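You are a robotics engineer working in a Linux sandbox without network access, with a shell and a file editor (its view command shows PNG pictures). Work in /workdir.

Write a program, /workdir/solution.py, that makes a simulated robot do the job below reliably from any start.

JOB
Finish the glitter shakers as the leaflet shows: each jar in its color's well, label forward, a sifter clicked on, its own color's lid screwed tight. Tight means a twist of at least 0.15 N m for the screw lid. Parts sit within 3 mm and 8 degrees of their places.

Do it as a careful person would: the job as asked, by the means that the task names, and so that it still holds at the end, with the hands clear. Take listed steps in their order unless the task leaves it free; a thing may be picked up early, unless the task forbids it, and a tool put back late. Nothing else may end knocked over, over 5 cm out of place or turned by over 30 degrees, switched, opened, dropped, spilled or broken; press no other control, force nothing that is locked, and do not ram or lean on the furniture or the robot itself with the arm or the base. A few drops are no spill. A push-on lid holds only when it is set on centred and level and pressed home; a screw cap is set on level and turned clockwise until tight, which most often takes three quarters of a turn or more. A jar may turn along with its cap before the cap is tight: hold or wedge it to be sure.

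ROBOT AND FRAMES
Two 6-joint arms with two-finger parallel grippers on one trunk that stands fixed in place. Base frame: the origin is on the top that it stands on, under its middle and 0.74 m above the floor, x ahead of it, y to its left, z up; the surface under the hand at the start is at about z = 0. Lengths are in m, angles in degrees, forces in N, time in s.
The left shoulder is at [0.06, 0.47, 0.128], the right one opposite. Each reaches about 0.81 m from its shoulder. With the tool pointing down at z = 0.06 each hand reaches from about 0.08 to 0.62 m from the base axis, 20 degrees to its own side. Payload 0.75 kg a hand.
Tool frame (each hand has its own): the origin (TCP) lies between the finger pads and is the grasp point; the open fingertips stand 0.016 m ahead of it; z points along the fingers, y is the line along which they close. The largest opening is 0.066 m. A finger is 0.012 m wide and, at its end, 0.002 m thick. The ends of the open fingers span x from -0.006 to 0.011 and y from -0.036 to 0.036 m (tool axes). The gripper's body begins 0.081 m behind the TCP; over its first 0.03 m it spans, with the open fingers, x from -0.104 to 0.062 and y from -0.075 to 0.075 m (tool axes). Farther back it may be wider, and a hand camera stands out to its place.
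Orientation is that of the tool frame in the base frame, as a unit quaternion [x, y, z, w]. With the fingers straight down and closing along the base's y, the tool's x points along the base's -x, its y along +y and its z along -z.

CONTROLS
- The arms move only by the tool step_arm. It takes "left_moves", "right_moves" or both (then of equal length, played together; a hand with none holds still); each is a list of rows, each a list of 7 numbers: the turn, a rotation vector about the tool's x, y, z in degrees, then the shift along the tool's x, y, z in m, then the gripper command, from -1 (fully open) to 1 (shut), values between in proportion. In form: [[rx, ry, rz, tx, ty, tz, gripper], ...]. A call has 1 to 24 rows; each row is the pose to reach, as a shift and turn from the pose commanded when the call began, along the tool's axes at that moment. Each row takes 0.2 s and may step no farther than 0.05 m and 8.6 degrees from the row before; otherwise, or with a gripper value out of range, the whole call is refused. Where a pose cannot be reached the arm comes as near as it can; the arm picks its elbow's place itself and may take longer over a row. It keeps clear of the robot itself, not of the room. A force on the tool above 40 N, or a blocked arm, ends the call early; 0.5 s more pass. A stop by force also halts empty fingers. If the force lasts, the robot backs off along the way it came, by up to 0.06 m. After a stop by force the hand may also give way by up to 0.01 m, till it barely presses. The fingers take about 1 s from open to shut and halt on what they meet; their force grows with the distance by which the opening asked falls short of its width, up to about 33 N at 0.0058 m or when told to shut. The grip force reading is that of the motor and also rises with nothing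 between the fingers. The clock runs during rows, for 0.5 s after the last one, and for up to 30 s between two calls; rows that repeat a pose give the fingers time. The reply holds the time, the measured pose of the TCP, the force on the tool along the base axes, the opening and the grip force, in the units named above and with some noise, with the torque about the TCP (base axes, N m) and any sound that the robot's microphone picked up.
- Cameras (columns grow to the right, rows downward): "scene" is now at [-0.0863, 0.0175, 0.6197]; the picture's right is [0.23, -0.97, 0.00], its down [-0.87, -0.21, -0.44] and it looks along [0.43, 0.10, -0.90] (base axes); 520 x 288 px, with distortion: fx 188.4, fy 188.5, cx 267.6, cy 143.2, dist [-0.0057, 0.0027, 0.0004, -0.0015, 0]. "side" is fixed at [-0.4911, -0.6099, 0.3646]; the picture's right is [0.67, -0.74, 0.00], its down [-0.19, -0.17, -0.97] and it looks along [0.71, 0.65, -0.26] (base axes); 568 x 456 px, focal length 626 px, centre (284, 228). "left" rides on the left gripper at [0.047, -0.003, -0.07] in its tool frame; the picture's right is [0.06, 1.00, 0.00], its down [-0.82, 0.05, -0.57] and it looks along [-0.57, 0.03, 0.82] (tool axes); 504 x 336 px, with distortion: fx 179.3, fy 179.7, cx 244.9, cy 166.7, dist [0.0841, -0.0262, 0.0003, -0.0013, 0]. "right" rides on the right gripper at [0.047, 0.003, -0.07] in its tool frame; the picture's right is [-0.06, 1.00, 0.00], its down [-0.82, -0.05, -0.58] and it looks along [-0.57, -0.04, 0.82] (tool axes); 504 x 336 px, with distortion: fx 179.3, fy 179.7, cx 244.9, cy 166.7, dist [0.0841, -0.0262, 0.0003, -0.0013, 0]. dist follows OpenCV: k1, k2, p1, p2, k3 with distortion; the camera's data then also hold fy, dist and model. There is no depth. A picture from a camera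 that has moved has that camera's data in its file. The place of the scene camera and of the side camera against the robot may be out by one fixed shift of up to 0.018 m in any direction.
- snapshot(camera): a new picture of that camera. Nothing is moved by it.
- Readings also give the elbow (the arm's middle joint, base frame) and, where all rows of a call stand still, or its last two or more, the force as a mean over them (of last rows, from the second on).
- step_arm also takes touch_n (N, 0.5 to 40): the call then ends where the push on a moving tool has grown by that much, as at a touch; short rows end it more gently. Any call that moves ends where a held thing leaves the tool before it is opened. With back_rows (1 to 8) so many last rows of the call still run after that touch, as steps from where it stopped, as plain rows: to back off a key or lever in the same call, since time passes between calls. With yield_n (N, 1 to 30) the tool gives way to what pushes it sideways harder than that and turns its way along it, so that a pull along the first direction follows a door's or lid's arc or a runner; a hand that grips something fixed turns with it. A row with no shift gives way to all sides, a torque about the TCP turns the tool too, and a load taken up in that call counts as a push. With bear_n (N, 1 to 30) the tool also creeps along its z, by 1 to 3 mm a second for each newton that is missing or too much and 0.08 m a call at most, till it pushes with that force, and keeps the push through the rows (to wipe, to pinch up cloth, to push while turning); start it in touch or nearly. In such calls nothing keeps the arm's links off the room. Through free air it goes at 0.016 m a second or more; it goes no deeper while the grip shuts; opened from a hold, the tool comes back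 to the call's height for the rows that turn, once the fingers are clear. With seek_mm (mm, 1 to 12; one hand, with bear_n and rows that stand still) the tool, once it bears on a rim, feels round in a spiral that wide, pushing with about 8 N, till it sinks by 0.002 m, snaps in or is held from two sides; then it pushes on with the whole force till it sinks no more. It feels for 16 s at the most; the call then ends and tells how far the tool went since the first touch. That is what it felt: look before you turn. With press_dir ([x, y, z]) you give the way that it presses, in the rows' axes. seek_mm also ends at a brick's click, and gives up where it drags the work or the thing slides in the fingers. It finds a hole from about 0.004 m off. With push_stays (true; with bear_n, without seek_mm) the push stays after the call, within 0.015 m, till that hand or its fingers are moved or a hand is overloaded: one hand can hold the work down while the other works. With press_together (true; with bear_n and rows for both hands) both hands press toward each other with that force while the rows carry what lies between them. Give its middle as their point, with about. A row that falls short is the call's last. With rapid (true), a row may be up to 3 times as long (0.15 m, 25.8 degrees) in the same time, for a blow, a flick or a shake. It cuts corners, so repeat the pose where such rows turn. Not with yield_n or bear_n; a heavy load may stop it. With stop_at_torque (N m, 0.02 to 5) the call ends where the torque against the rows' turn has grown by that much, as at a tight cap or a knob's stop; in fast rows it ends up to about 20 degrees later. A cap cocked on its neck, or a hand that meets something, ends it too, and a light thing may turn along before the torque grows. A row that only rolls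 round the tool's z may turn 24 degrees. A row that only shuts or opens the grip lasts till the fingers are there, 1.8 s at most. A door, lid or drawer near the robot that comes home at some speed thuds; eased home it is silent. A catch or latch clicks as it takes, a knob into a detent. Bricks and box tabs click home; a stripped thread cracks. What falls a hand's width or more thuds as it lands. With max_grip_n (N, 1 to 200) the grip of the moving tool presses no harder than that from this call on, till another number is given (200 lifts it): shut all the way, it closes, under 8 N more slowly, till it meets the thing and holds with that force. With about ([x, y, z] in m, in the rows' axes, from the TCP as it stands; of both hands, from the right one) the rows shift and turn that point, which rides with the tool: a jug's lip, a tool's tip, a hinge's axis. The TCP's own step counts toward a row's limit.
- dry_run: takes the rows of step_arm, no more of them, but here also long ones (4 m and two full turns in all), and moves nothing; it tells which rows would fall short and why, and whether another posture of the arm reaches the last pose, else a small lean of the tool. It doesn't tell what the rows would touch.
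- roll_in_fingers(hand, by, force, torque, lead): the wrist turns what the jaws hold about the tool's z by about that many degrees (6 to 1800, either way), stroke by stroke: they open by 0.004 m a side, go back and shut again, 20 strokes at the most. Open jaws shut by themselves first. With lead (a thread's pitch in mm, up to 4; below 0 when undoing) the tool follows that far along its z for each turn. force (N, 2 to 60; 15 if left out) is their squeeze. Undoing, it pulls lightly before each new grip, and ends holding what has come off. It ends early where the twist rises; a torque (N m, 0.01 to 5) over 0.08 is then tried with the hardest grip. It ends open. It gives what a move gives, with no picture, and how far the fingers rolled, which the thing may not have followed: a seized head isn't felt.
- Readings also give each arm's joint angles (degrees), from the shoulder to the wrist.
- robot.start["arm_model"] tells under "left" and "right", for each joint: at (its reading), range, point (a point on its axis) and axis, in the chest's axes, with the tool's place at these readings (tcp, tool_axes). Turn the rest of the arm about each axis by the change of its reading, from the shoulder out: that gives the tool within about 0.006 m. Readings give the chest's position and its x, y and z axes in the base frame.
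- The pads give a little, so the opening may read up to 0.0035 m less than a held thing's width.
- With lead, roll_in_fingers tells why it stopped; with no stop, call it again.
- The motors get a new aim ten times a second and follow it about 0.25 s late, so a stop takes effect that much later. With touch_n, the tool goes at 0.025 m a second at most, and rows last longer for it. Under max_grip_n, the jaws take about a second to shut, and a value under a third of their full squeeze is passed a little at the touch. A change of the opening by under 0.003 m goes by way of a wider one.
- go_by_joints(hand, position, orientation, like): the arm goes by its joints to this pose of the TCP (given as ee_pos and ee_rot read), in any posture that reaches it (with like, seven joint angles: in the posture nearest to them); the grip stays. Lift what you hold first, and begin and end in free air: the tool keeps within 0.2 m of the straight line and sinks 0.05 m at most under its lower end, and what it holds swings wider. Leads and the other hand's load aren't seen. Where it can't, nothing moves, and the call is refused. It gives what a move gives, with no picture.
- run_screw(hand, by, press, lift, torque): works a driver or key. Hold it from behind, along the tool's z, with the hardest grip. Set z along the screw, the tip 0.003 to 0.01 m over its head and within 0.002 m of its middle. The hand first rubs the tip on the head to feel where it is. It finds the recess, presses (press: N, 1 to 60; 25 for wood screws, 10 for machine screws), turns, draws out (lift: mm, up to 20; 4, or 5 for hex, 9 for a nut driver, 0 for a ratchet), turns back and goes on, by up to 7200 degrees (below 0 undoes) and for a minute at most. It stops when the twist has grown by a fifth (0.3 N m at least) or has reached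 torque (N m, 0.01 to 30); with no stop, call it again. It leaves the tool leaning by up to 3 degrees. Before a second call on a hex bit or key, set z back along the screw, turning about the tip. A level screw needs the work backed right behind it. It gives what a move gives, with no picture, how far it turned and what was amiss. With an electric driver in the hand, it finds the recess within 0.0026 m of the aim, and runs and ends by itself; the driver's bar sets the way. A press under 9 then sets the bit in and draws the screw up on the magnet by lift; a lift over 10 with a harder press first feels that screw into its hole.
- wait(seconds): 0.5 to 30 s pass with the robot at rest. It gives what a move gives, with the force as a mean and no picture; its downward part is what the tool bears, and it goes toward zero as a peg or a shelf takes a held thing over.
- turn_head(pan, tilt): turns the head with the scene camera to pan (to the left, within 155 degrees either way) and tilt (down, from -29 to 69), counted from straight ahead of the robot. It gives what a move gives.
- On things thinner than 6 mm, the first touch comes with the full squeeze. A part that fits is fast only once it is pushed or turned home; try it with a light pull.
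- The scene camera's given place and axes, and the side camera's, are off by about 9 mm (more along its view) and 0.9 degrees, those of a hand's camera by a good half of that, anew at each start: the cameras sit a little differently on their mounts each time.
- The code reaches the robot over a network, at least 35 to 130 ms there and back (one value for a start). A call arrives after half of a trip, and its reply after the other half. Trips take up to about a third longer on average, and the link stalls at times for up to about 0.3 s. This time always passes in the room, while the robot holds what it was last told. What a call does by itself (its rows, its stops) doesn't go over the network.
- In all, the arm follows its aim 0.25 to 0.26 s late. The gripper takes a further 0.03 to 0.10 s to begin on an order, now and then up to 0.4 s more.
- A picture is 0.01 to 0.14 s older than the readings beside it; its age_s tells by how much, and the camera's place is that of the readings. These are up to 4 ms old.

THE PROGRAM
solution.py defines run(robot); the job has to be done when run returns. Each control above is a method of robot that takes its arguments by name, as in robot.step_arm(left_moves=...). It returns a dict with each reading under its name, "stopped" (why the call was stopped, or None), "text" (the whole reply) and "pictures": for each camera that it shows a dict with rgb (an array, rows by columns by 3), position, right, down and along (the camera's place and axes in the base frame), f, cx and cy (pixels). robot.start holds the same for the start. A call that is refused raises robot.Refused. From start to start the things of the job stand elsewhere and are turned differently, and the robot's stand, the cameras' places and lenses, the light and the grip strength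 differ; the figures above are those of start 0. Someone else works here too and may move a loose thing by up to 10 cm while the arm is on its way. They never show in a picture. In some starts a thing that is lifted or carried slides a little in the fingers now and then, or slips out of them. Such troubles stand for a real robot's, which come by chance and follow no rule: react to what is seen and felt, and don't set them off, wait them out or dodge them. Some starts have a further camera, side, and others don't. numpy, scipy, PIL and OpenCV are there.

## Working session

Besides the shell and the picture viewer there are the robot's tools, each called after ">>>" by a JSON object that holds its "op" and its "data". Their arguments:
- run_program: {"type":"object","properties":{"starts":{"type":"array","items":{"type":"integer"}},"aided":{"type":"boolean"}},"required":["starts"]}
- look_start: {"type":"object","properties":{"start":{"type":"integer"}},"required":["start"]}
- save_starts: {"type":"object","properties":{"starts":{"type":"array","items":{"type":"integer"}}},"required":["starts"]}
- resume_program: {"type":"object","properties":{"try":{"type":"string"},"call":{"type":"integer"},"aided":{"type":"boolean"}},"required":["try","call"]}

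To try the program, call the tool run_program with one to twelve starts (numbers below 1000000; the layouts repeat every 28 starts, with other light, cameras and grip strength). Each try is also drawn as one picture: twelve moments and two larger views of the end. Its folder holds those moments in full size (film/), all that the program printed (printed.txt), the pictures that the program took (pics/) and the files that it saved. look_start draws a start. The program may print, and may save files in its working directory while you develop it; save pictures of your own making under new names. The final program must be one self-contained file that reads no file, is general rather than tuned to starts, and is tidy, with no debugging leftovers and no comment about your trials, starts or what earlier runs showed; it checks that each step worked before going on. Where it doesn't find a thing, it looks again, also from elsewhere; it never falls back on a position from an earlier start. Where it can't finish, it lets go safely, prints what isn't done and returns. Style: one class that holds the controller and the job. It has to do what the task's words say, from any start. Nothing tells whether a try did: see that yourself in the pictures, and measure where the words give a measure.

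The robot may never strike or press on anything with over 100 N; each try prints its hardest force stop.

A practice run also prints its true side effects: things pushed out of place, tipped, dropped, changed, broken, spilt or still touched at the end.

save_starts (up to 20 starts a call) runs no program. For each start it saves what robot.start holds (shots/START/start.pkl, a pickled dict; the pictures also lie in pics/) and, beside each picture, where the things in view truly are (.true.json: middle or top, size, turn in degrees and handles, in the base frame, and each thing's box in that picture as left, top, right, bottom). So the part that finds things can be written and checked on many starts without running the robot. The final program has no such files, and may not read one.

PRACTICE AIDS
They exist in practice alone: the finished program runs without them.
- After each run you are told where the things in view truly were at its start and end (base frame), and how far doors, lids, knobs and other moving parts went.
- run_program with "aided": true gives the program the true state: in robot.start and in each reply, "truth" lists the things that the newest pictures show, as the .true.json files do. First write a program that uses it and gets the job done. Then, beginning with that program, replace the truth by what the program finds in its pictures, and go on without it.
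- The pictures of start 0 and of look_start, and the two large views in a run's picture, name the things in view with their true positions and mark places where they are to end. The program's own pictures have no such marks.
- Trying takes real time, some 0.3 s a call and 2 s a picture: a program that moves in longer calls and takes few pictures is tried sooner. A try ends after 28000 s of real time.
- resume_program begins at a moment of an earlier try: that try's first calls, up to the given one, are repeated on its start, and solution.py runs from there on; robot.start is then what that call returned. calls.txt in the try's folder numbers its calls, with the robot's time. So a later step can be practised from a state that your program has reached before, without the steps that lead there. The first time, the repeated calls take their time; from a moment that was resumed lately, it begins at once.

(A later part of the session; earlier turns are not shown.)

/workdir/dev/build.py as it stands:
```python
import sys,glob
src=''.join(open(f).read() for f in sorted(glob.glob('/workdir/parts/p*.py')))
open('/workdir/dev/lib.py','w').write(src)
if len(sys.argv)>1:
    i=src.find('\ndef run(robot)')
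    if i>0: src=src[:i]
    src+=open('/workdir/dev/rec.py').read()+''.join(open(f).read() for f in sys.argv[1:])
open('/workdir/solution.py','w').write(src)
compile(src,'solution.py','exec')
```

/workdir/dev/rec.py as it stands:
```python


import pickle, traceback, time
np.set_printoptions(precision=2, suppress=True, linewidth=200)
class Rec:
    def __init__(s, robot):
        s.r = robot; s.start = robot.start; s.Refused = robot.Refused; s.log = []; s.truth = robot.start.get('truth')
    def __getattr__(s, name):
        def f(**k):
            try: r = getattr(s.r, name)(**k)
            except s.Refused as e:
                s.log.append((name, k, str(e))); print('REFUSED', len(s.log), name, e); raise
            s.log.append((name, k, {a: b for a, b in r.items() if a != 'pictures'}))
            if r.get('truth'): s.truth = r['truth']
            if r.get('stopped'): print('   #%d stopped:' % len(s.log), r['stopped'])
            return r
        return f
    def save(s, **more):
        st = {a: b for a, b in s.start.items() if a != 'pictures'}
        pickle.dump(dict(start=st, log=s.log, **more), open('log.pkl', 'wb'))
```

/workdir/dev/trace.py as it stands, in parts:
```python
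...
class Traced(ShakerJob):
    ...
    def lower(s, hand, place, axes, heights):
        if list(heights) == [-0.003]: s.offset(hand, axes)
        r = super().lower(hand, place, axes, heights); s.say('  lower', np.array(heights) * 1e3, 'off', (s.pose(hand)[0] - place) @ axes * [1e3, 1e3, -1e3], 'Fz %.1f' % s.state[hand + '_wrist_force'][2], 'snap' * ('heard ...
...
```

```bash
cd /workdir; cat parts/p7_look.py parts/p8_steps.py parts/p9_job.py
```

```text
    # -- Looking closely, and looking again ----------------------------------------------------

    def locate(self, view, thing, reach):
        """Fix anew where a thing is, from a close view; False if that doesn't show it within reach."""
        fit = self.fit(view, thing, reach)
        if not fit or fit.merit < 0.58:
            return False
        doubt = 0.0015 + norm((fit.place - thing.place)[:2])
        self.keep_sighting(view, thing.mark, fit)
        self.adjust()
        self.loosen(thing, doubt)
        self.keep_sighting(view, thing.mark, fit)
        self.adjust()
        self.aim_views([view])
        return True

    def miss(self, thing):
        """A thing isn't where it should be. A part that keeps missing from its seat is searched for elsewhere."""
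        thing.missed += 1
        if thing.seat is not None and thing.missed > 2:
            self.forget(thing)
        raise Trouble(f"the {thing.kind} isn't where it was", thing.place)

    def see_load(self, view):
        """Measure how the carried part lies in the fingers, along which it may have slid."""
        arm, (place, axes) = self.arms[view.name], view.tool
        local = Record(**{**vars(view), "place": (view.place - place) @ axes, "axes": axes.T @ view.axes})
        foot, frame = arm.hold
        shape = Record(kind=arm.load.kind, tip=ON_SIDE)
        edges = outline(shape, (local.place - foot) @ frame)
        depths = np.arange(-4, min(1000 * HEIGHT[shape.kind], 28))
        slides = np.array(list(product(np.arange(-4, 5), np.arange(-2, 3) * 0.7, depths))) / 1000
        foot = foot + slides[np.argmax(agreement(local, edges, foot + slides, frame, 1.0) - norm(slides * [25, 25, 5]))]
        edges = outline(shape, (local.place - foot) @ frame)
        edges = edges[in_picture(local, drawn(local, edges, foot, frame)[1])]
        if len(edges) > 14:
            fit = fit_outline(local, edges, foot, frame, [0.0015, 0.0005, 0.003, 1e-4, 1e-4, 1e-4])
            if fit.share > 0.45:
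                arm.hold = fit.place, frame

    def lifts_tray(self, hand, part):
        """Whether a tray has come up with a part that sat on its rim."""
        for tray in self.of_kind("tray"):
            if distance_to(solids_of(tray), part.place) < WIDTH[part.kind] / 3:
                view = self.picture(hand)
                edges = self.visible_outline(view, tray)[0]
                edges = edges[norm(edges[:, :3] - (part.place - tray.place) @ axes_of(tray)) < 0.12]
                lifts = np.linspace(0, self.load_pose(hand)[0][2] - part.place[2], 12)
                if len(edges) and np.argmax(agreement(view, edges, tray.place + np.outer(lifts, UP), axes_of(tray), 1)) > 5:
                    return True
        return False

    def look_for_label(self, jar):
        """Look at a jar's sides until it is clear which one bears the label."""
        jar.inspected = True
        yaws = jar.yaw + np.pi / 2 + np.tile(np.arange(12) * np.pi / 6, 2)
        places = jar.place + UP * 0.135 - heading(yaws) * np.repeat([0.1, 0.05], 12)[:, None]
        poses = [(hand, place, axes) for hand in HANDS for place, axes in zip(places, downward(yaws))
                 if self.clearance(hand, place, axes, self.gap(hand)) > 0.015]
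        outward = heading(jar.yaw + np.arange(-1, 3) * np.pi / 2)
        patches = jar.place + outward * JAR_HALF + UP * np.array([0.0175, 0.05])[:, None, None]

        def gain(pose):
            eye = self.camera_on(*pose)[0]
            facing = ((eye - patches[1]) * outward).sum(1) / norm(eye - patches[1])
            seen = ~hidden(eye, patches, self.obstacles([jar, *self.of_kind("tray")])).any(0)
            doubtful = jar.label > jar.label.max() - 0.36
            return np.clip(facing - 0.2, 0, 0.2) @ (seen & doubtful) - 0.05 * norm(pose[1] - self.pose(pose[0])[0])

        for _ in range(4):
            poses.sort(key=gain)
            if self.label_turn(jar) is not None or not poses or gain(poses[-1]) < 0:
                break
            hand, *pose = poses.pop()
            view = self.view_from(hand, pose)
            if not self.locate(view, jar, 0.012):
                self.miss(jar)
            self.read_label(view, jar)

    def look_round(self, spot):
        """Look at the table round a spot from several sides and bring the model up to date."""
        hand = min(HANDS, key=lambda hand: (not self.arms[hand].load, norm(spot - SHOULDER[hand])))
        arm, out = self.arms[hand], spot - SHOULDER[hand]
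        inward, radius = -SIDE[hand] * bearing(out) / DEG, norm(out[:2])
        poses = [station(hand, inward + aside, np.clip(radius + farther, 0.2, 0.44), wrist, 0.19)
                 for aside, farther, wrist in ((0, 0.05, 160), (-8, 0, 90), (0, -0.05, 0), (8, 0, -90))]
        views = [self.view_from(hand, pose) for pose in poses
                 if self.clearance(hand, *pose, OPEN, load=arm.load and (arm.load.kind, arm.hold)) > 0.01]
        self.take_stock(views, np.clip(spot[:2] + np.array([[-0.2], [0.2]]), *TABLE))

    def search(self):
        """Look the whole table over again, from other places each time."""
        self.searches += 1
        height, aside = ((0.24, -20), (0.18, -10), (0.15, 6))[self.searches % 3]
        views = [self.overview(aside)]
        for hand in HANDS:
            views += self.sweep(hand, height, aside)
        self.take_stock(views, TABLE)

    def take_stock(self, views, region):
        """Check the model against new views: what has moved is found again, what has gone is forgotten."""
        if not views:
            return
        for thing in self.of_kind("caddy", "tray"):
            self.check_furniture([view for view, _ in self.best_views(views, [thing])[:2]], thing)
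        for part in self.loose_parts():
            trial = self.examine(views, Record(**vars(part)), [part])
            if trial.seen > 0.5 and trial.merit < 0.9:
                self.forget(part)
            elif trial.merit > 1:
                self.set_place(part, trial.place, part.yaw + wrap(trial.yaw - part.yaw, np.pi / 2), part.tip, 0.005)
        self.sight_all(views, self.loose_parts())
        self.find_parts(views, region, [UPRIGHT, ON_SIDE])

    def check_furniture(self, views, thing):
        """Find the caddy or a tray again; what sits in the caddy goes with it."""
        views = [view for view in views if self.visible_outline(view, thing)[1] > 0.15]
        if not any(self.locate(view, thing, 0.01) for view in views):
            for fit in filter(None, (self.fit_afar(view, thing, 0.12, np.arange(-40, 41, 2)) for view in views)):
                self.set_place(thing, fit.place * [1, 1, 0], bearing(fit.axes[:, 0]), doubt=0.005)
        if thing is self.caddy:
            for part in [part for kind in KINDS for part in self.of_kind(kind) if part.seat is not None]:
                self.set_place(part, self.seat_of(part.kind, part.seat), self.home_yaws(part)[0], doubt=0.002)

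    # -- Handling the parts --------------------------------------------------------------------

    def lower(self, hand, place, axes, heights):
        """Bring the tool down to these heights over a pose until it is held up; gives its height then."""
        for height in heights:
            self.reach(hand, place + UP * height, axes, free=False)
            if self.pose(hand)[0][2] - place[2] > height + 0.002:
                self.come_to_rest(hand)
            left = self.pose(hand)[0][2] - place[2]
            if left > height + 0.004:
                break
        return left

    def shut_on(self, hand, kind):
        """Shut the fingers; True if they then hold something of that kind's width."""
        self.relax(hand)
        self.set_gap(hand, 0)
        return -0.003 < self.gap(hand) - GRIPPED[kind] < 0.0015

    def approach(self, part, grip):
        """Bring the open fingers round a part; False if a close look shows that this grip no longer suits."""
        hand, hover = grip.hand, HOVER[part.kind]
        self.set_gap(hand, grip.gap)
        place, axes = self.grip_pose(grip, part)
        view = self.view_from(hand, (place + UP * hover, axes))
        if not self.locate(view, part, 0.016):
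            part.spoilt.append((axes[:, 1], grip.height))
            self.miss(part)
        for thing in self.of_kind("tray") + self.loose_parts():
            if thing is not part and distance_to(solids_of(thing), middle_of(part)) < 0.04:
                self.locate(view, thing, 0.005)
        place, axes = self.grip_pose(grip, part)
        if self.grip_room(hand, part, place, axes, grip.gap) < 0:
            return False
        self.settle(hand, place + UP * hover * 0.8, axes, within=0.001)
        part.spoilt.append((axes[:, 1], grip.height))
        left = self.lower(hand, place, axes, [hover * 0.35, 0.001])
        if left > 0.007 or left > 0.004 and self.lower(hand, place, axes, [-0.003]) > 0.004:
            raise Trouble(f"the fingers met something on their way down to the {part.kind}", part.place)
        self.settle(hand, place, axes, within=0.0005)
        return True

    def take(self, part, grip):
        """Pick a part up."""
        hand, arm = grip.hand, self.arms[grip.hand]
        if not self.approach(part, grip):
            return
        here, frame = self.pose(hand)
        if not self.shut_on(hand, part.kind):
            self.set_gap(hand, grip.gap)
            raise Trouble(f"the fingers didn't get a good hold of the {part.kind}", part.place)
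        arm.load, arm.hold = part, ((part.place - here) @ frame * [1, 0, 1], grip.hold[1])
        arm.pressed = arm.balked = False
        part.label, part.spoilt = np.roll(part.label, -round(grip.turn / (np.pi / 2))), []
        self.rise(hand, 0.015)
        if self.lifts_tray(hand, part):
            self.lower(hand, here, frame, [0.007, 0])
            self.release(hand, part.place, part.yaw + grip.turn, part.tip)
            part.caught = True
            raise Trouble(f"a {part.kind} is stuck fast on a tray's rim", part.place)

    def release(self, hand, place, yaw, tip=UPRIGHT, seat=None):
        arm, part = self.arms[hand], self.arms[hand].load
        self.relax(hand)
        arm.load, part.seat, part.inspected, part.missed, self.leeway = None, seat, False, 0, 0.0
        self.set_place(part, place, yaw, tip, 0.003)
        self.set_gap(hand, WIDTH[part.kind] + 0.009)

    def stand(self, hand, stood):
        """Set the carried part down as planned. Held up early at a second spot too, it has slid in the fingers."""
        arm = self.arms[hand]
        self.see_load(self.view_from(hand, tool_for(arm.hold, stood.place + UP * 0.035, axes_of(stood))))
        heights = [0.026, 0.018, 0.01, 0.004, -0.002]
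        if self.lower(hand, *tool_for(arm.hold, stood.place, axes_of(stood)), heights) > 0.005 and not arm.balked:
            arm.balked = True
            self.heaps.append(cylinder(middle_of(stood) * [1, 1, 0], 0.02, 0.02))
            raise Trouble(f"something is in the way of the {stood.kind}", stood.place)
        self.release(hand, stood.place, stood.yaw, stood.tip)
        self.rise(hand, HOVER[stood.kind])

    def line_up(self, hand, index, yaw):
        """Look at the carried part and at its well, jar or sifter; gives the tool's pose where they meet."""
        arm, part = self.arms[hand], self.arms[hand].load
        under = self.caddy if part.kind == "jar" else self.seated(KINDS[KINDS.index(part.kind) - 1], index)
        place, axes = tool_for(arm.hold, self.seat_of(part.kind, index), upright(yaw))
        peeks = [self.raised(hand, place + axes @ np.add(PEEK[part.kind], [0, aside, 0]), axes, 0) for aside in (0, 0.06, -0.06)]
        peeks.sort(key=lambda pose: self.clearance(hand, *pose, self.gap(hand), load=(part.kind, arm.hold)) < 0.004)
        for pose in peeks[:2]:
            view = self.view_from(hand, pose)
            self.see_load(view)
            if self.locate(view, under, 0.005):
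                break
            self.check_furniture([view], self.caddy)
            if self.locate(view, under, 0.012):
                break
        else:
            self.miss(under)
        if part.kind == "jar":
            return tool_for(arm.hold, self.seat_of("jar", index) + UP * WELL_DEPTH, upright(self.home_yaws(part)[0]))
        return tool_for(arm.hold, under.place + UP * HEIGHT[under.kind], upright(yaw))

    def engage(self, hand, index, yaw):
        """Lower the carried part a little way into or over its seat, feeling round if it stands on the rim."""
        arm = self.arms[hand]
        place, axes = self.line_up(hand, index, yaw)
        self.travel(hand, *self.raised(hand, place + UP * 0.018, axes, 0))
        self.reach(hand, *self.raised(hand, place + UP * 0.011, axes, 0))
        arm.pressed, self.sounds = True, ""
        for spot in place + PROBES @ axes.T:
            self.settle(hand, spot + UP * 0.005, axes, arm.hold[0], 0.0005)
            if all(self.lower(hand, spot, axes, [-depth]) < 0.0025 - depth for depth in (0.003, 0.006)):
                return spot, axes
            self.reach(hand, spot + UP * 0.007, axes, free=False)
        raise Trouble(f"the {arm.load.kind} keeps standing on the rim of its seat", self.caddy.place)

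    def insert(self, hand, index, yaw):
        """Lower the carried jar to the floor of its well."""
        jar = self.arms[hand].load
        place, axes = self.engage(hand, index, yaw)
        if self.lower(hand, place, axes, [-0.013, -0.021, -0.002 - WELL_DEPTH]) > 0.005 - WELL_DEPTH:
            raise Trouble(f"the {jar.colour} jar didn't go into its well", self.caddy.place)
        self.release(hand, self.seat_of("jar", index), self.home_yaws(jar)[0], seat=index)
        jar.home = True
        self.rise(hand, HOVER["jar"])

    def click_on(self, hand, index, yaw):
        """Press the carried sifter onto a jar until it snaps, and a little more."""
        sifter = self.arms[hand].load
        place, axes = self.engage(hand, index, yaw)
        for depth in np.arange(0.009, 0.025, 0.003):
            snapped = "snap" in self.sounds
            left = self.lower(hand, place, axes, [-depth])
            if snapped or left + depth > 0.009:
                break
        if "snap" not in self.sounds:
            raise Trouble(f"the sifter didn't click onto the {COLOURS[index]} jar", self.caddy.place)
        self.release(hand, self.seat_of("sifter", index), yaw, seat=index)
        sifter.home = True
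        self.rise(hand, HOVER["sifter"])

    def set_on(self, hand, index, yaw):
        """Set the carried lid over the sifter onto its jar's thread."""
        place, axes = self.engage(hand, index, yaw)
        if self.lower(hand, place, axes, [-0.011, -0.017]) > -0.009:
            raise Trouble(f"the {COLOURS[index]} lid didn't go onto its jar", self.caddy.place)
        self.release(hand, self.load_pose(hand)[0], yaw, seat=index)

    def roll(self, hand, angle, pace, sink=0.0, **stop):
        """Roll the wrist alone, in steps of about that pace, while the tool sinks by that much."""
        arm = self.arms[hand]
        share = np.linspace(0, 1, int(abs(angle) / pace) + 2)[1:]
        rows = np.outer(share, [0, 0, angle / DEG, 0, 0, sink, 0]) + np.eye(7)[6] * arm.grip
        place, axes = forward(arm.aim)[:2]
        aim = inverse(place + axes[:, 2] * sink, axes @ turn(2, angle))
        arm.way[5] = np.sign(angle)
        return self.command(hand, aim, "step_arm", **{hand + "_moves": rows.tolist()}, **stop)

    def wrist_range(self, hand, lid):
        """How far the wrist can roll back and on from where it is, with the fingers round a lid."""
        place, axes = self.pose(hand)
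        now = self.read_joints(hand)[5]
        stack = [thing for thing in self.things if thing.seat == lid.seat]
        ends = []
        for end in (JOINT_LOW[5] + 3 * DEG, JOINT_HIGH[5] - 3 * DEG):
            angles = np.linspace(0, end - now, 30)
            room = self.clearance(hand, np.tile(place, (30, 1)), axes @ turn(2, angles), WIDTH["lid"] + 0.009, stack)
            ends.append(angles[max(np.argmax(np.r_[room < min(0.005, room[0]), True]) - 1, 0)])
        return ends

    def stroke(self, hand, lid, sense):
        """Grip a lid afresh and turn it on (1) or off (-1) as far as the wrist goes; True if it resists twice running."""
        back, on = self.wrist_range(hand, lid)
        self.roll(hand, back if sense > 0 else on, 23 * DEG)
        self.settle(hand, lid.place + UP * (TIP + GRIP_HEIGHTS["lid"][0]), downward(yaw_of(self.pose(hand)[1])))
        if not self.shut_on(hand, "lid"):
            raise Trouble(f"the fingers didn't get a good hold of the {lid.colour} lid", lid.place)
        height, left, stops = self.pose(hand)[0][2], on - back, 0
        while left > 20 * DEG and stops < 2:
            if stops or left == on - back:
                place, axes = self.pose(hand)
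                self.reach(hand, place - UP * 0.003, axes, free=False)
            start, angle = self.read_joints(hand)[5], sense * left / np.ceil(left / (92 * DEG))
            stopped = self.roll(hand, angle, 4 * DEG, LEAD * angle, stop_at_torque=TIGHT * (1 if sense > 0 else 1.5))["stopped"]
            turned = abs(self.read_joints(hand)[5] - start)
            left, lid.turned = left - max(turned, 5 * DEG), lid.turned + sense * turned
            stops = 0 if not stopped else stops + 1 if turned < 15 * DEG else 1
        self.relax(hand)
        self.set_place(lid, lid.place + UP * (self.pose(hand)[0][2] - height), lid.yaw, doubt=0.002)
        self.set_gap(hand, WIDTH["lid"] + 0.009)
        return stops == 2

    def screw(self, hand, lid):
        """Screw a lid tight while the square well holds its jar. One that resists too soon is cocked and starts anew."""
        for _ in range(8):
            if self.stroke(hand, lid, 1):
                if lid.turned > LEAST_TURN:
                    lid.home = True
                    return self.rise(hand, HOVER["lid"])
                self.stroke(hand, lid, -1)
                lid.turned = 0.0
        raise Trouble(f"the {lid.colour} lid doesn't get tight", lid.place)

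    def return_to(self, lid):
        """Go on with a lid that sits on its jar but isn't tight."""
        self.tries["lid", lid.seat] += 4
        grips = [grip for hand in HANDS for grip in self.grips(hand, lid, [0])]
        grip = max(grips, key=lambda grip: grip.merit, default=None)
        if grip and self.approach(lid, grip):
            self.set_gap(grip.hand, WIDTH["lid"] + 0.009)
            self.screw(grip.hand, lid)

    # -- The job -------------------------------------------------------------------------------

    def is_home(self, kind, index):
        return any(part.seat == index and part.home for part in self.of_kind(kind))

    def is_due(self, kind, index):
        return not self.is_home(kind, index) and all(self.is_home(earlier, index) for earlier in KINDS[:KINDS.index(kind)])

    def open_tasks(self):
        """The first kind of part that is still to be put home somewhere, and at which wells."""
        for kind in KINDS:
            wells = [index for index in range(4) if self.is_due(kind, index) and self.tries[kind, index] < 20]
            if wells:
                return kind, wells
        return None

    def fetch(self, kind, wells):
        """Get a part for one of these wells into a hand; the least troublesome goes first."""
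        for lid in filter(None, (self.seated(kind, index) for index in wells)):
            return self.return_to(lid)
        choices = [(part, index) for index in wells for part in self.loose_parts()
                   if part.kind == kind and part.colour in (None, COLOURS[index]) and not part.caught]
        if not choices:
            self.tries.update({(kind, index): 7 for index in wells})
            return self.search() if len(self.of_kind(kind)) < 4 else None
        fewest = min(len(part.spoilt) + self.tries[kind, index] // 6 for part, index in choices)
        choices = [(part, index) for part, index in choices if len(part.spoilt) + self.tries[kind, index] // 6 == fewest]
        for part, _ in choices:
            if kind == "jar" and part.tip == UPRIGHT and self.label_turn(part) is None and not part.inspected:
                return self.look_for_label(part)
        direct = [(self.direct_grip(part, index), part, index) for part, index in choices if self.is_ready(part)]
        best = max((choice for choice in direct if choice[0]), default=None,
                   key=lambda choice: choice[0].merit + 0.01 * (choice[0].hand == self.working))
        others = ((self.stopover_grip(part, index), part, index) for part, index in choices)
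        grip, part, self.errand = best or next((choice for choice in others if choice[0]), (None, *choices[0]))
        self.tries[kind, self.errand] += 1 if grip else 6
        if not grip:
            self.leeway = 0.005
            raise Trouble(f"no hand can get at the {kind}", part.place)
        self.take(part, grip)

    def is_ready(self, part):
        return part.tip == UPRIGHT and (part.kind != "jar" or self.label_turn(part) is not None)

    def deliver(self, hand, index):
        """Put the carried part home if the hand can; else, or after a vain attempt, set it down for a better grip."""
        arm, part = self.arms[hand], self.arms[hand].load
        self.tries[part.kind, index] += 1
        yaw, merit = self.fitting(hand, part, arm.hold, index, self.home_yaws(part))
        level = arm.hold[1][2, 2] < -np.cos(8 * DEG)
        if (merit < 0 or arm.pressed or not (level and self.is_ready(part) and self.is_due(part.kind, index))
                or self.tries[part.kind, index] % 7 == 0):
            self.put_down(hand, index)
        elif part.kind == "jar":
            self.insert(hand, index, yaw)
        elif part.kind == "sifter":
            self.click_on(hand, index, yaw)
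        else:
            self.set_on(hand, index, yaw)
            self.screw(hand, part)

    def put_down(self, hand, index):
        arm = self.arms[hand]
        stood = self.stopover(hand, arm.load, arm.hold, index)
        if not stood:
            raise Trouble(f"there is no room to set the {arm.load.kind} down", self.caddy.place)
        self.stand(hand, stood)

    def recover(self, trouble):
        """Get the working hand clear of what it was at, and see how things stand now."""
        hand = self.working
        if hand is None:
            return
        arm, spot = self.arms[hand], self.pose(hand)[0] if trouble.spot is None else trouble.spot
        self.call("wait", seconds=1)
        if arm.load and self.gap(hand) < GRIPPED[arm.load.kind] / 2:
            self.forget(arm.load)
            arm.load = None
        if not arm.load:
            self.relax(hand)
            self.set_gap(hand, max(self.gap(hand), 0.052))
        self.rise(hand, np.clip(0.13 - self.pose(hand)[0][2], 0.02, 0.06))
        if not arm.load:
            self.set_gap(hand, OPEN)
        self.look_round(spot)

    def work(self):
        self.survey()
        trouble = None
        for _ in range(120):
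            try:
                if trouble:
                    trouble, last = None, trouble
                    self.recover(last)
                if self.working and self.arms[self.working].load:
                    self.deliver(self.working, self.errand)
                elif self.open_tasks():
                    self.fetch(*self.open_tasks())
                else:
                    break
            except Trouble as new:
                print(f"Trying again, as {new}.")
                trouble = new

    def finish(self):
        """Leave the hands empty and clear of the work, and tell what isn't done."""
        try:
            if self.working and self.arms[self.working].load:
                self.put_down(self.working, self.errand)
            self.use(None)
        except Trouble as trouble:
            print(f"A hand isn't clear, as {trouble}.")
        undone = [f"the {COLOURS[index]} jar's {kind}" if kind != "jar" else f"the {COLOURS[index]} jar"
                  for kind in KINDS for index in range(4) if not self.is_home(kind, index)]
        print("Not in place: " + ", ".join(undone) + "." if undone else "All four shakers are finished.")


def run(robot):
    job = ShakerJob(robot)
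    try:
        job.work()
    except Trouble as trouble:
        print(f"Giving up, as {trouble}.")
    job.finish()
```

```bash
cd /workdir; sed -i 's/if list(heights) == \[-0.003\]: s.offset/if list(heights) == [-0.003] and s.arms[hand].load: s.offset/' dev/trace.py; python3 dev/build.py; ls runs | tail -14; for s in 168 169 170 171 172 173; do echo "== $s"; grep -E "DROP|truth|FLIPPED|TROUBLE|STAND" runs/015_start$s/out.txt | cut -c1-200 | head -45; done
```

```text
014_start166
014_start167
015_start168
015_start169
015_start170
015_start171
015_start172
015_start173
015_start174
015_start175
015_start188
015_start189
015_start190
015_start194
== 168
#154 216s DROP jar [239.69  23.82  57.84]
#156 218s TROUBLE the jar slipped out of the fingers
#174 247s   truth []
#299 388s DROP jar [255.75 131.54 140.87]
#301 390s TROUBLE the jar slipped out of the fingers
#319 416s   truth [('jar', [0.279, -0.024, 0.021], 90)]
#399 512s STAND jarwh [240. -15.   0.]
#497 639s DROP sifter [120.96 -63.93  43.88]
#499 642s TROUBLE the sifter slipped out of the fingers
#520 670s   truth []
#594 755s DROP sifter [ 268.31 -125.5    61.76]
#596 758s TROUBLE the sifter slipped out of the fingers
#615 782s   truth []
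#725 894s STAND sif [240. -15.   0.]
#726 896s DROP sifter [ 290.67 -197.58   48.32]
#728 898s TROUBLE the sifter slipped out of the fingers
#745 923s   truth []
#766 948s STAND sif [240. -15.   0.]
#868 1072s STAND sif [240. -15.   0.]
#869 1075s DROP sifter [237.79 -17.38  49.6 ]
#871 1077s TROUBLE the sifter slipped out of the fingers
#889 1102s   truth []
#958 1189s DROP lid [182.54 -22.73  80.94]
#960 1192s TROUBLE the lid slipped out of the fingers
#980 1229s   truth []
#1009 1261s DROP lid [ 359.64 -251.73   56.7 ]
#1011 1263s TROUBLE the lid slipped out of the fingers
#1036 1297s   truth []
#1257 1603s STAND lidpi [120. -15.   0.]
#1258 1605s DROP lid [  53.14 -189.92   45.71]
#1260 1608s TROUBLE the lid slipped out of the fingers
#1280 1636s   truth []
#1302 1661s STAND lidpi [120. -15.   0.]
#1412 1821s STAND lidwh [195.   0.   0.]
#1413 1822s DROP lid [ 365.68 -167.66   46.69]
#1415 1825s TROUBLE the lid slipped out of the fingers
#1435 1853s   truth []
#1450 1872s STAND lidwh [195.   0.   0.]
== 169
#245 314s DROP jar [208.92 118.97 140.9 ]
#247 317s TROUBLE the jar slipped out of the fingers
#264 338s   truth [('jar', [0.197, 0.165, 0.023], 86)]
#280 357s DROP jar [420.22 292.65  75.64]
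#282 360s TROUBLE the jar slipped out of the fingers
#300 385s   truth [('jar', [0.197, 0.165, 0.023], 86)]
#361 452s STAND jarwh [195. 165.   0.]
#472 577s DROP sifter [185.04  -7.47  99.59]
#474 580s TROUBLE the sifter slipped out of the fingers
#491 604s   truth [('ter', [0.19, -0.077, 0.005], 180)]
#491 604s   FLIPPED sif@2 [ 0.19 -0.07  0.01]
#519 642s DROP sifter [ 301.88 -284.39   63.76]
#521 645s TROUBLE the sifter slipped out of the fingers
#541 672s   truth [('ter', [0.19, -0.077, 0.005], 180)]
#627 768s DROP sifter [ 145.35 -108.9    54.64]
#629 770s TROUBLE the sifter slipped out of the fingers
#648 798s   truth [('ter', [0.19, -0.077, 0.005], 180)]
#701 870s TROUBLE no hand can get at the sifter
#723 912s   truth [('ter', [0.19, -0.077, 0.005], 180)]
#723 912s TROUBLE no hand can get at the sifter
#744 947s   truth [('ter', [0.19, -0.077, 0.005], 180)]
#744 947s TROUBLE no hand can get at the sifter
#764 981s   truth [('ter', [0.19, -0.077, 0.005], 180)]
#783 1009s STAND sif@1 [  79.7  -118.63   17.9 ]
#818 1052s DROP lid [146.2  -62.38  77.61]
#820 1055s TROUBLE the lid slipped out of the fingers
#838 1080s   truth [('ter', [0.082, -0.121, 0.018], 90)]
#942 1221s STAND lidwh [105. -60.   0.]
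#943 1224s DROP lid [105.9  -61.43  85.69]
#945 1227s TROUBLE the lid slipped out of the fingers
#962 1251s   truth [('ter', [0.082, -0.121, 0.018], 90)]
#1184 1550s   truth [('ter', [0.082, -0.121, 0.018], 90)]
== 170
#192 270s DROP jar [223.7   20.03 141.34]
#194 272s TROUBLE the jar slipped out of the fingers
#215 312s   truth []
#296 413s STAND jargr [105.  45.   0.]
#376 521s STAND jarpu [105.  45.   0.]
#377 522s DROP jar [471.3  287.54  39.82]
#379 525s TROUBLE the jar slipped out of the fingers
#398 552s   truth [('jar', [0.489, 0.27, 0.021], 90)]
#398 552s TROUBLE no hand can get at the jar
#417 581s   truth [('jar', [0.489, 0.27, 0.021], 90)]
#417 581s TROUBLE no hand can get at the jar
#435 609s   truth [('jar', [0.489, 0.27, 0.021], 90)]
#435 609s TROUBLE no hand can get at the jar
#453 636s   truth [('jar', [0.489, 0.27, 0.021], 90)]
#479 664s DROP sifter [276.41 139.43  79.49]
#481 666s TROUBLE the sifter slipped out of the fingers
#501 694s   truth [('jar', [0.489, 0.27, 0.021], 90)]
#587 794s DROP sifter [ 370.17 -103.62  113.64]
#589 797s TROUBLE the sifter slipped out of the fingers
#607 822s   truth [('jar', [0.489, 0.27, 0.021], 90), ('ter', [0.368, -0.16, 0.009], 180)]
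#607 822s   FLIPPED sif@2 [ 0.37 -0.16  0.01]
#685 903s DROP sifter [ 449.32 -254.86   37.08]
#687 906s TROUBLE the sifter slipped out of the fingers
#705 931s   truth [('jar', [0.489, 0.27, 0.021], 90), ('ter', [0.459, -0.296, 0.009], 180), ('ter', [0.368, -0.16, 0.009], 180)]
#705 931s   FLIPPED sif@2 [ 0.46 -0.29  0.01]
#723 956s STAND sif@1 [  63.4  -206.47   17.9 ]
#757 996s STAND sif [  60. -210.    0.]
#847 1091s DROP lid [  86.38 -123.69   75.09]
#849 1094s TROUBLE the lid slipped out of the fingers
#866 1118s   truth [('jar', [0.489, 0.27, 0.021], 90), ('ter', [0.368, -0.16, 0.009], 180)]
#959 1248s DROP lid [ 181.75 -153.24  112.06]
#961 1250s TROUBLE the lid slipped out of the fingers
#978 1275s   truth [('jar', [0.489, 0.27, 0.021], 90), ('lid', [0.208, -0.15, 0.017], 160), ('ter', [0.368, -0.16, 0.009], 180)]
#978 1275s   FLIPPED lidwh@2 [ 0.21 -0.15  0.02]
#1004 1305s DROP lid [ 326.96 -205.     45.43]
#1006 1308s TROUBLE the lid slipped out of the fingers
#1024 1333s   truth [('jar', [0.489, 0.27, 0.021], 90), ('lid', [0.208, -0.15, 0.017], 160), ('ter', [0.368, -0.16, 0.009], 180)]
#1130 1479s TROUBLE the fingers didn't get a good hold of the lid
#1149 1509s   truth [('jar', [0.489, 0.27, 0.021], 90), ('lid', [0.206, -0.151, 0.017], 161), ('ter', [0.367, -0.16, 0.009], 180)]
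#1171 1533s STAND lidwh@1 [ 160.5  -164.86   21.5 ]
#1208 1576s STAND lidwh [ 150. -165.    0.]
== 171
#177 252s DROP jar [379.28 304.29 144.68]
#179 255s TROUBLE the jar slipped out of the fingers
#197 280s   truth []
#220 308s TROUBLE the jar slipped out of the fingers
#237 332s   truth []
#389 505s DROP jar [347.07 493.   110.03]
#391 508s TROUBLE the jar slipped out of the fingers
#410 537s   truth []
#528 674s DROP sifter [273.19 101.7  124.18]
#530 677s TROUBLE the sifter slipped out of the fingers
#550 705s   truth [('ter', [0.197, 0.098, 0.005], 180)]
#550 705s   FLIPPED sif@2 [0.19 0.1  0.01]
#587 753s DROP sifter [ 413.27 -106.95   85.24]
#589 756s TROUBLE the sifter slipped out of the fingers
#607 781s   truth [('ter', [0.197, 0.098, 0.005], 180)]
#677 861s DROP sifter [411.94 -50.2  141.8 ]
#679 864s TROUBLE the sifter slipped out of the fingers
#700 903s   truth [('ter', [0.197, 0.098, 0.005], 180)]
#778 1002s STAND sif [135. -15.   0.]
#858 1101s STAND sif@1 [192.56 100.75  17.9 ]
#859 1102s DROP sifter [192.14 100.38  62.29]
#861 1105s TROUBLE the sifter slipped out of the fingers
#878 1130s   truth [('ter', [0.194, 0.095, 0.005], 180)]
#878 1130s   FLIPPED sif@2 [0.19 0.1  0.01]
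#902 1160s STAND sif@1 [192.53 100.77  17.9 ]
#941 1205s TROUBLE the fingers didn't get a good hold of the sifter
#961 1237s   truth [('ter', [0.195, 0.094, 0.017], 90)]
#1096 1403s   truth [('ter', [0.195, 0.094, 0.017], 90)]
#1231 1584s   truth [('ter', [0.195, 0.094, 0.017], 90)]
#1364 1762s   truth [('ter', [0.195, 0.094, 0.017], 90)]
#1408 1833s DROP lid [300.63  55.65 134.84]
#1410 1836s TROUBLE the lid slipped out of the fingers
#1429 1862s   truth [('lid', [0.105, 0.36, 0.021], 90), ('ter', [0.195, 0.094, 0.017], 90)]
#1459 1898s DROP lid [174.71 -79.19 114.31]
#1461 1901s TROUBLE the lid slipped out of the fingers
#1486 1945s   truth [('lid', [0.105, 0.36, 0.021], 90), ('ter', [0.195, 0.094, 0.017], 90)]
#1615 2134s STAND lidpu [210. -15.   0.]
#1616 2136s DROP lid [445.4  -21.32 133.36]
#1618 2139s TROUBLE the lid slipped out of the fingers
#1635 2164s   truth [('lid', [0.105, 0.36, 0.021], 90), ('ter', [0.195, 0.094, 0.017], 90)]
#1651 2186s STAND lidpu [210. -15.   0.]
#1896 2492s   truth [('lid', [0.105, 0.36, 0.021], 90), ('ter', [0.195, 0.094, 0.017], 90)]
#2034 2687s   truth [('lid', [0.105, 0.36, 0.021], 90), ('ter', [0.195, 0.094, 0.017], 90)]
#2034 2687s TROUBLE no hand can get at the lid
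#2053 2750s   truth [('lid', [0.105, 0.36, 0.021], 90), ('ter', [0.195, 0.094, 0.017], 90)]
== 172
#207 272s DROP jar [235.87 333.25 101.13]
#209 275s TROUBLE the jar slipped out of the fingers
#228 301s   truth [('jar', [0.212, 0.276, 0.021], 90)]
#287 367s DROP jar [436.11 265.91 141.7 ]
#289 369s TROUBLE the jar slipped out of the fingers
#307 394s   truth [('jar', [0.346, 0.287, 0.025], 90), ('jar', [0.212, 0.276, 0.021], 90)]
#320 410s STAND jarwh [210. 150.   0.]
#394 497s STAND jarpu [225. 270.   0.]
#488 610s DROP sifter [ 143.57 -149.46   95.28]
#490 613s TROUBLE the sifter slipped out of the fingers
#507 637s   truth []
#511 644s TROUBLE the sifter isn't where it was
#530 670s   truth []
#602 744s DROP sifter [ 395.02 -163.6    50.71]
#604 746s TROUBLE the sifter slipped out of the fingers
#625 773s   truth []
#685 841s STAND sif [120.  30.   0.]
#686 845s DROP sifter [183.98 -44.67 112.22]
#688 847s TROUBLE the sifter slipped out of the fingers
#709 887s   truth [('ter', [0.156, -0.073, 0.005], 180)]
#709 887s   FLIPPED sif@2 [ 0.16 -0.07  0.01]
#744 933s STAND sif [120.  30.   0.]
#781 987s DROP sifter [151.88  35.65 113.45]
#783 990s TROUBLE the sifter slipped out of the fingers
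#800 1014s   truth [('ter', [0.156, -0.073, 0.005], 180)]
#869 1098s STAND sif@1 [139.45 -92.06  17.9 ]
#882 1112s TROUBLE no hand can get at the sifter
#902 1140s   truth [('ter', [0.138, -0.097, 0.018], 90)]
#902 1140s TROUBLE no hand can get at the sifter
#922 1177s   truth [('ter', [0.138, -0.097, 0.018], 90)]
#922 1177s TROUBLE no hand can get at the sifter
#941 1212s   truth [('ter', [0.138, -0.097, 0.018], 90)]
#959 1232s DROP lid [ 360.89 -242.92   79.66]
#961 1235s TROUBLE the lid slipped out of the fingers
#979 1260s   truth [('ter', [0.138, -0.097, 0.018], 90)]
#1084 1411s DROP lid [360.19  31.7  108.34]
#1086 1413s TROUBLE the lid slipped out of the fingers
#1103 1437s   truth [('ter', [0.138, -0.097, 0.018], 90)]
#1203 1577s STAND lidpu [120.  30.   0.]
#1204 1579s DROP lid [ 404.04 -190.69  138.51]
#1206 1582s TROUBLE the lid slipped out of the fingers
#1223 1606s   truth [('ter', [0.138, -0.097, 0.018], 90)]
#1253 1638s STAND lidpu [120.  30.   0.]
== 173
#157 223s DROP jar [188.58  86.72  44.22]
#159 226s TROUBLE the jar slipped out of the fingers
#178 252s   truth []
#345 430s DROP jar [368.58 135.97 108.25]
#347 433s TROUBLE the jar slipped out of the fingers
#365 463s   truth [('jar', [0.362, 0.082, 0.021], 90)]
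#365 463s TROUBLE no hand can get at the jar
#383 491s   truth [('jar', [0.362, 0.082, 0.021], 90)]
#383 491s TROUBLE no hand can get at the jar
#401 519s   truth [('jar', [0.362, 0.082, 0.021], 90)]
#401 519s TROUBLE no hand can get at the jar
#419 547s   truth [('jar', [0.362, 0.082, 0.021], 90)]
#452 585s DROP sifter [181.6  -24.71 109.17]
#454 587s TROUBLE the sifter slipped out of the fingers
#474 615s   truth [('jar', [0.362, 0.082, 0.021], 90)]
#542 685s DROP sifter [403.29  67.34  63.02]
#544 688s TROUBLE the sifter slipped out of the fingers
#562 713s   truth [('jar', [0.362, 0.082, 0.021], 90), ('ter', [0.47, 0.061, 0.016], 50)]
#588 750s DROP sifter [379.69 -73.22 109.82]
#590 753s TROUBLE the sifter slipped out of the fingers
#607 776s   truth [('jar', [0.362, 0.082, 0.021], 90), ('ter', [0.47, 0.061, 0.016], 50)]
#782 981s   truth [('jar', [0.362, 0.082, 0.021], 90), ('ter', [0.47, 0.061, 0.016], 50)]
#863 1100s TROUBLE the lid isn't where it was
#882 1125s   truth [('jar', [0.362, 0.082, 0.021], 90), ('ter', [0.47, 0.061, 0.016], 50)]
#898 1148s DROP lid [179.41 -82.33 109.57]
#900 1150s TROUBLE the lid slipped out of the fingers
#920 1178s   truth [('jar', [0.362, 0.082, 0.021], 90), ('lid', [0.145, -0.087, 0.022], 90), ('ter', [0.47, 0.061, 0.016], 50)]
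#935 1200s STAND lidpi [120.  15.   0.]
#936 1202s DROP lid [154.94 -37.07  80.48]
#938 1205s TROUBLE the lid slipped out of the fingers
#959 1245s   truth [('jar', [0.362, 0.082, 0.021], 90), ('lid', [0.145, -0.087, 0.022], 90), ('ter', [0.47, 0.061, 0.016], 50)]
#1072 1400s STAND lidwh [135.  15.   0.]
#1073 1403s DROP lid [162.34   0.48  78.62]
#1075 1406s TROUBLE the lid slipped out of the fingers
#1095 1445s   truth [('jar', [0.362, 0.082, 0.021], 90), ('lid', [0.145, -0.087, 0.022], 90), ('ter', [0.47, 0.061, 0.016], 50)]
#1185 1568s TROUBLE no hand can get at the lid
#1206 1607s   truth [('jar', [0.362, 0.082, 0.021], 90), ('lid', [0.145, -0.087, 0.022], 90), ('ter', [0.47, 0.061, 0.016], 50)]
#1206 1607s TROUBLE no hand can get at the lid
#1224 1639s   truth [('jar', [0.362, 0.082, 0.021], 90), ('lid', [0.145, -0.087, 0.022], 90), ('ter', [0.47, 0.061, 0.016], 50)]
#1224 1639s TROUBLE no hand can get at the lid
#1243 1671s   truth [('jar', [0.362, 0.082, 0.021], 90), ('lid', [0.145, -0.087, 0.022], 90), ('ter', [0.47, 0.061, 0.016], 50)]
```

```bash
cd /workdir; for f in runs/01[0-5]_*/out.txt; do awk -v f=$f '/DROP/{d=NR} /TROUBLE.*slipped/{ if (NR-d>2) print f, $0 }' $f; done; echo; grep -l "left the tool" runs/*/calls.txt 2>/dev/null | head -30; ls runs/015_start174; for s in 174 175 189 190 194; do echo "== $s"; grep -E "DROP|truth|FLIPPED|TROUBLE|STAND" runs/015_start$s/out.txt | cut -c1-170 | head -14; done
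```

```text
runs/010_start57/out.txt #125 194s TROUBLE the jar slipped out of the fingers
runs/010_start57/out.txt #628 857s TROUBLE the sifter slipped out of the fingers
runs/011_start104/out.txt #248 349s TROUBLE the sifter slipped out of the fingers
runs/011_start86/out.txt #117 182s TROUBLE the jar slipped out of the fingers
runs/011_start86/out.txt #378 539s TROUBLE the sifter slipped out of the fingers
runs/011_start98/out.txt #394 522s TROUBLE the sifter slipped out of the fingers
runs/015_start171/out.txt #220 308s TROUBLE the jar slipped out of the fingers
runs/015_start189/out.txt #159 227s TROUBLE the jar slipped out of the fingers

calls.txt
film
film.png
log.pkl
out.txt
pics
printed.txt
solution.py
state0135.pkl
state0190.pkl
state0235.pkl
state0267.pkl
state0365.pkl
state0411.pkl
state0415.pkl
state0442.pkl
state0556.pkl
state0690.pkl
state0708.pkl
state0726.pkl
state0764.pkl
state0805.pkl
state0839.pkl
state0944.pkl
state0966.pkl
state1099.pkl
state1233.pkl
state1279.pkl
state1340.pkl
state1391.pkl
state1436.pkl
state1466.pkl
state1537.pkl
state1594.pkl
state1631.pkl
== 174
#214 290s DROP jar [305.47  43.58 140.78]
#216 292s TROUBLE the jar slipped out of the fingers
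#235 324s   truth [('jar', [0.345, -0.16, 0.059], 90)]
#255 347s STAND jargr [135.  15.   0.]
#387 502s STAND jarpu [120.  15.   0.]
#388 503s DROP jar [134.07 140.99  21.4 ]
#390 506s TROUBLE the jar slipped out of the fingers
#411 535s   truth [('jar', [0.345, -0.16, 0.059], 90)]
#430 557s STAND jarpu [120.  15.   0.]
#690 852s   truth [('jar', [0.408, -0.207, 0.021], 90), ('jar', [0.325, -0.13, 0.062], 41)]
#690 852s TROUBLE no hand can get at the jar
#708 903s   truth [('jar', [0.408, -0.207, 0.021], 90), ('jar', [0.325, -0.13, 0.062], 41)]
#708 903s TROUBLE no hand can get at the jar
#726 931s   truth [('jar', [0.408, -0.207, 0.021], 90), ('jar', [0.325, -0.13, 0.062], 41)]
== 175
#200 261s DROP jar [284.02 301.42 141.71]
#202 264s TROUBLE the jar slipped out of the fingers
#219 287s   truth []
#332 418s STAND jarpu [105. 210.   0.]
#333 422s DROP jar [139.93 286.47  37.57]
#338 427s TROUBLE the left arm was stopped: stopped (left hand): the force on the tool passed its limit at 47 N (the readings are from after the stop); the commanded pose
#350 444s   truth [('jar', [0.065, 0.246, 0.14], 34)]
#350 444s STAND jarpu [105. 210.   0.]
#356 452s TROUBLE something is in the way of the jar
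#370 471s   truth [('jar', [0.038, 0.207, 0.14], 35)]
#370 471s STAND jarpu [105. 120.   0.]
#395 498s TROUBLE the fingers didn't get a good hold of the jar
#412 518s   truth []
#441 548s STAND jarpu [105. 120.   0.]
== 189
#159 227s TROUBLE the jar slipped out of the fingers
#179 255s   truth []
#257 340s DROP jar [402.43 363.32 141.47]
#259 343s TROUBLE the jar slipped out of the fingers
#278 370s   truth []
#321 419s TROUBLE the white jar didn't go into its well
#338 445s   truth []
#338 445s STAND jarwh [450. 390.   0.]
#367 476s STAND jarwh [450. 390.   0.]
#406 517s DROP jar [253.7  300.54  54.72]
#408 520s TROUBLE the jar slipped out of the fingers
#429 548s   truth [('jar', [0.225, 0.341, 0.025], 90)]
#478 605s TROUBLE no hand can get at the jar
#497 628s   truth [('jar', [0.225, 0.341, 0.025], 90)]
== 190
#287 365s DROP jar [ 82.57 107.4   22.75]
#289 368s TROUBLE the jar slipped out of the fingers
#307 394s   truth []
#404 501s DROP jar [189.61 256.19 141.81]
#406 503s TROUBLE the jar slipped out of the fingers
#425 532s   truth [('jar', [0.19, 0.382, 0.021], 90)]
#425 532s TROUBLE no hand can get at the jar
#443 561s   truth [('jar', [0.19, 0.382, 0.021], 90)]
#443 561s TROUBLE no hand can get at the jar
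#462 590s   truth [('jar', [0.19, 0.382, 0.021], 90)]
#462 590s TROUBLE no hand can get at the jar
#483 622s   truth [('jar', [0.19, 0.382, 0.021], 90)]
#504 646s DROP sifter [189.88 150.81 106.03]
#506 648s TROUBLE the sifter slipped out of the fingers
== 194
#169 234s DROP jar [ 335.75 -108.83   92.65]
#171 236s TROUBLE the jar slipped out of the fingers
#191 264s   truth []
#219 304s DROP jar [431.4   98.02  42.2 ]
#221 307s TROUBLE the jar slipped out of the fingers
#239 330s   truth []
#299 393s STAND jarpi [210. 135.   0.]
#371 473s STAND jargr [135.   0.   0.]
#567 712s   truth [('jar', [0.336, -0.158, 0.058], 71)]
#701 891s   truth [('jar', [0.336, -0.158, 0.058], 71)]
#834 1071s   truth [('jar', [0.336, -0.158, 0.058], 71)]
#852 1122s DROP sifter [ 433.74 -151.24   46.13]
#854 1124s TROUBLE the sifter slipped out of the fingers
#872 1150s   truth [('jar', [0.336, -0.158, 0.058], 71)]
```

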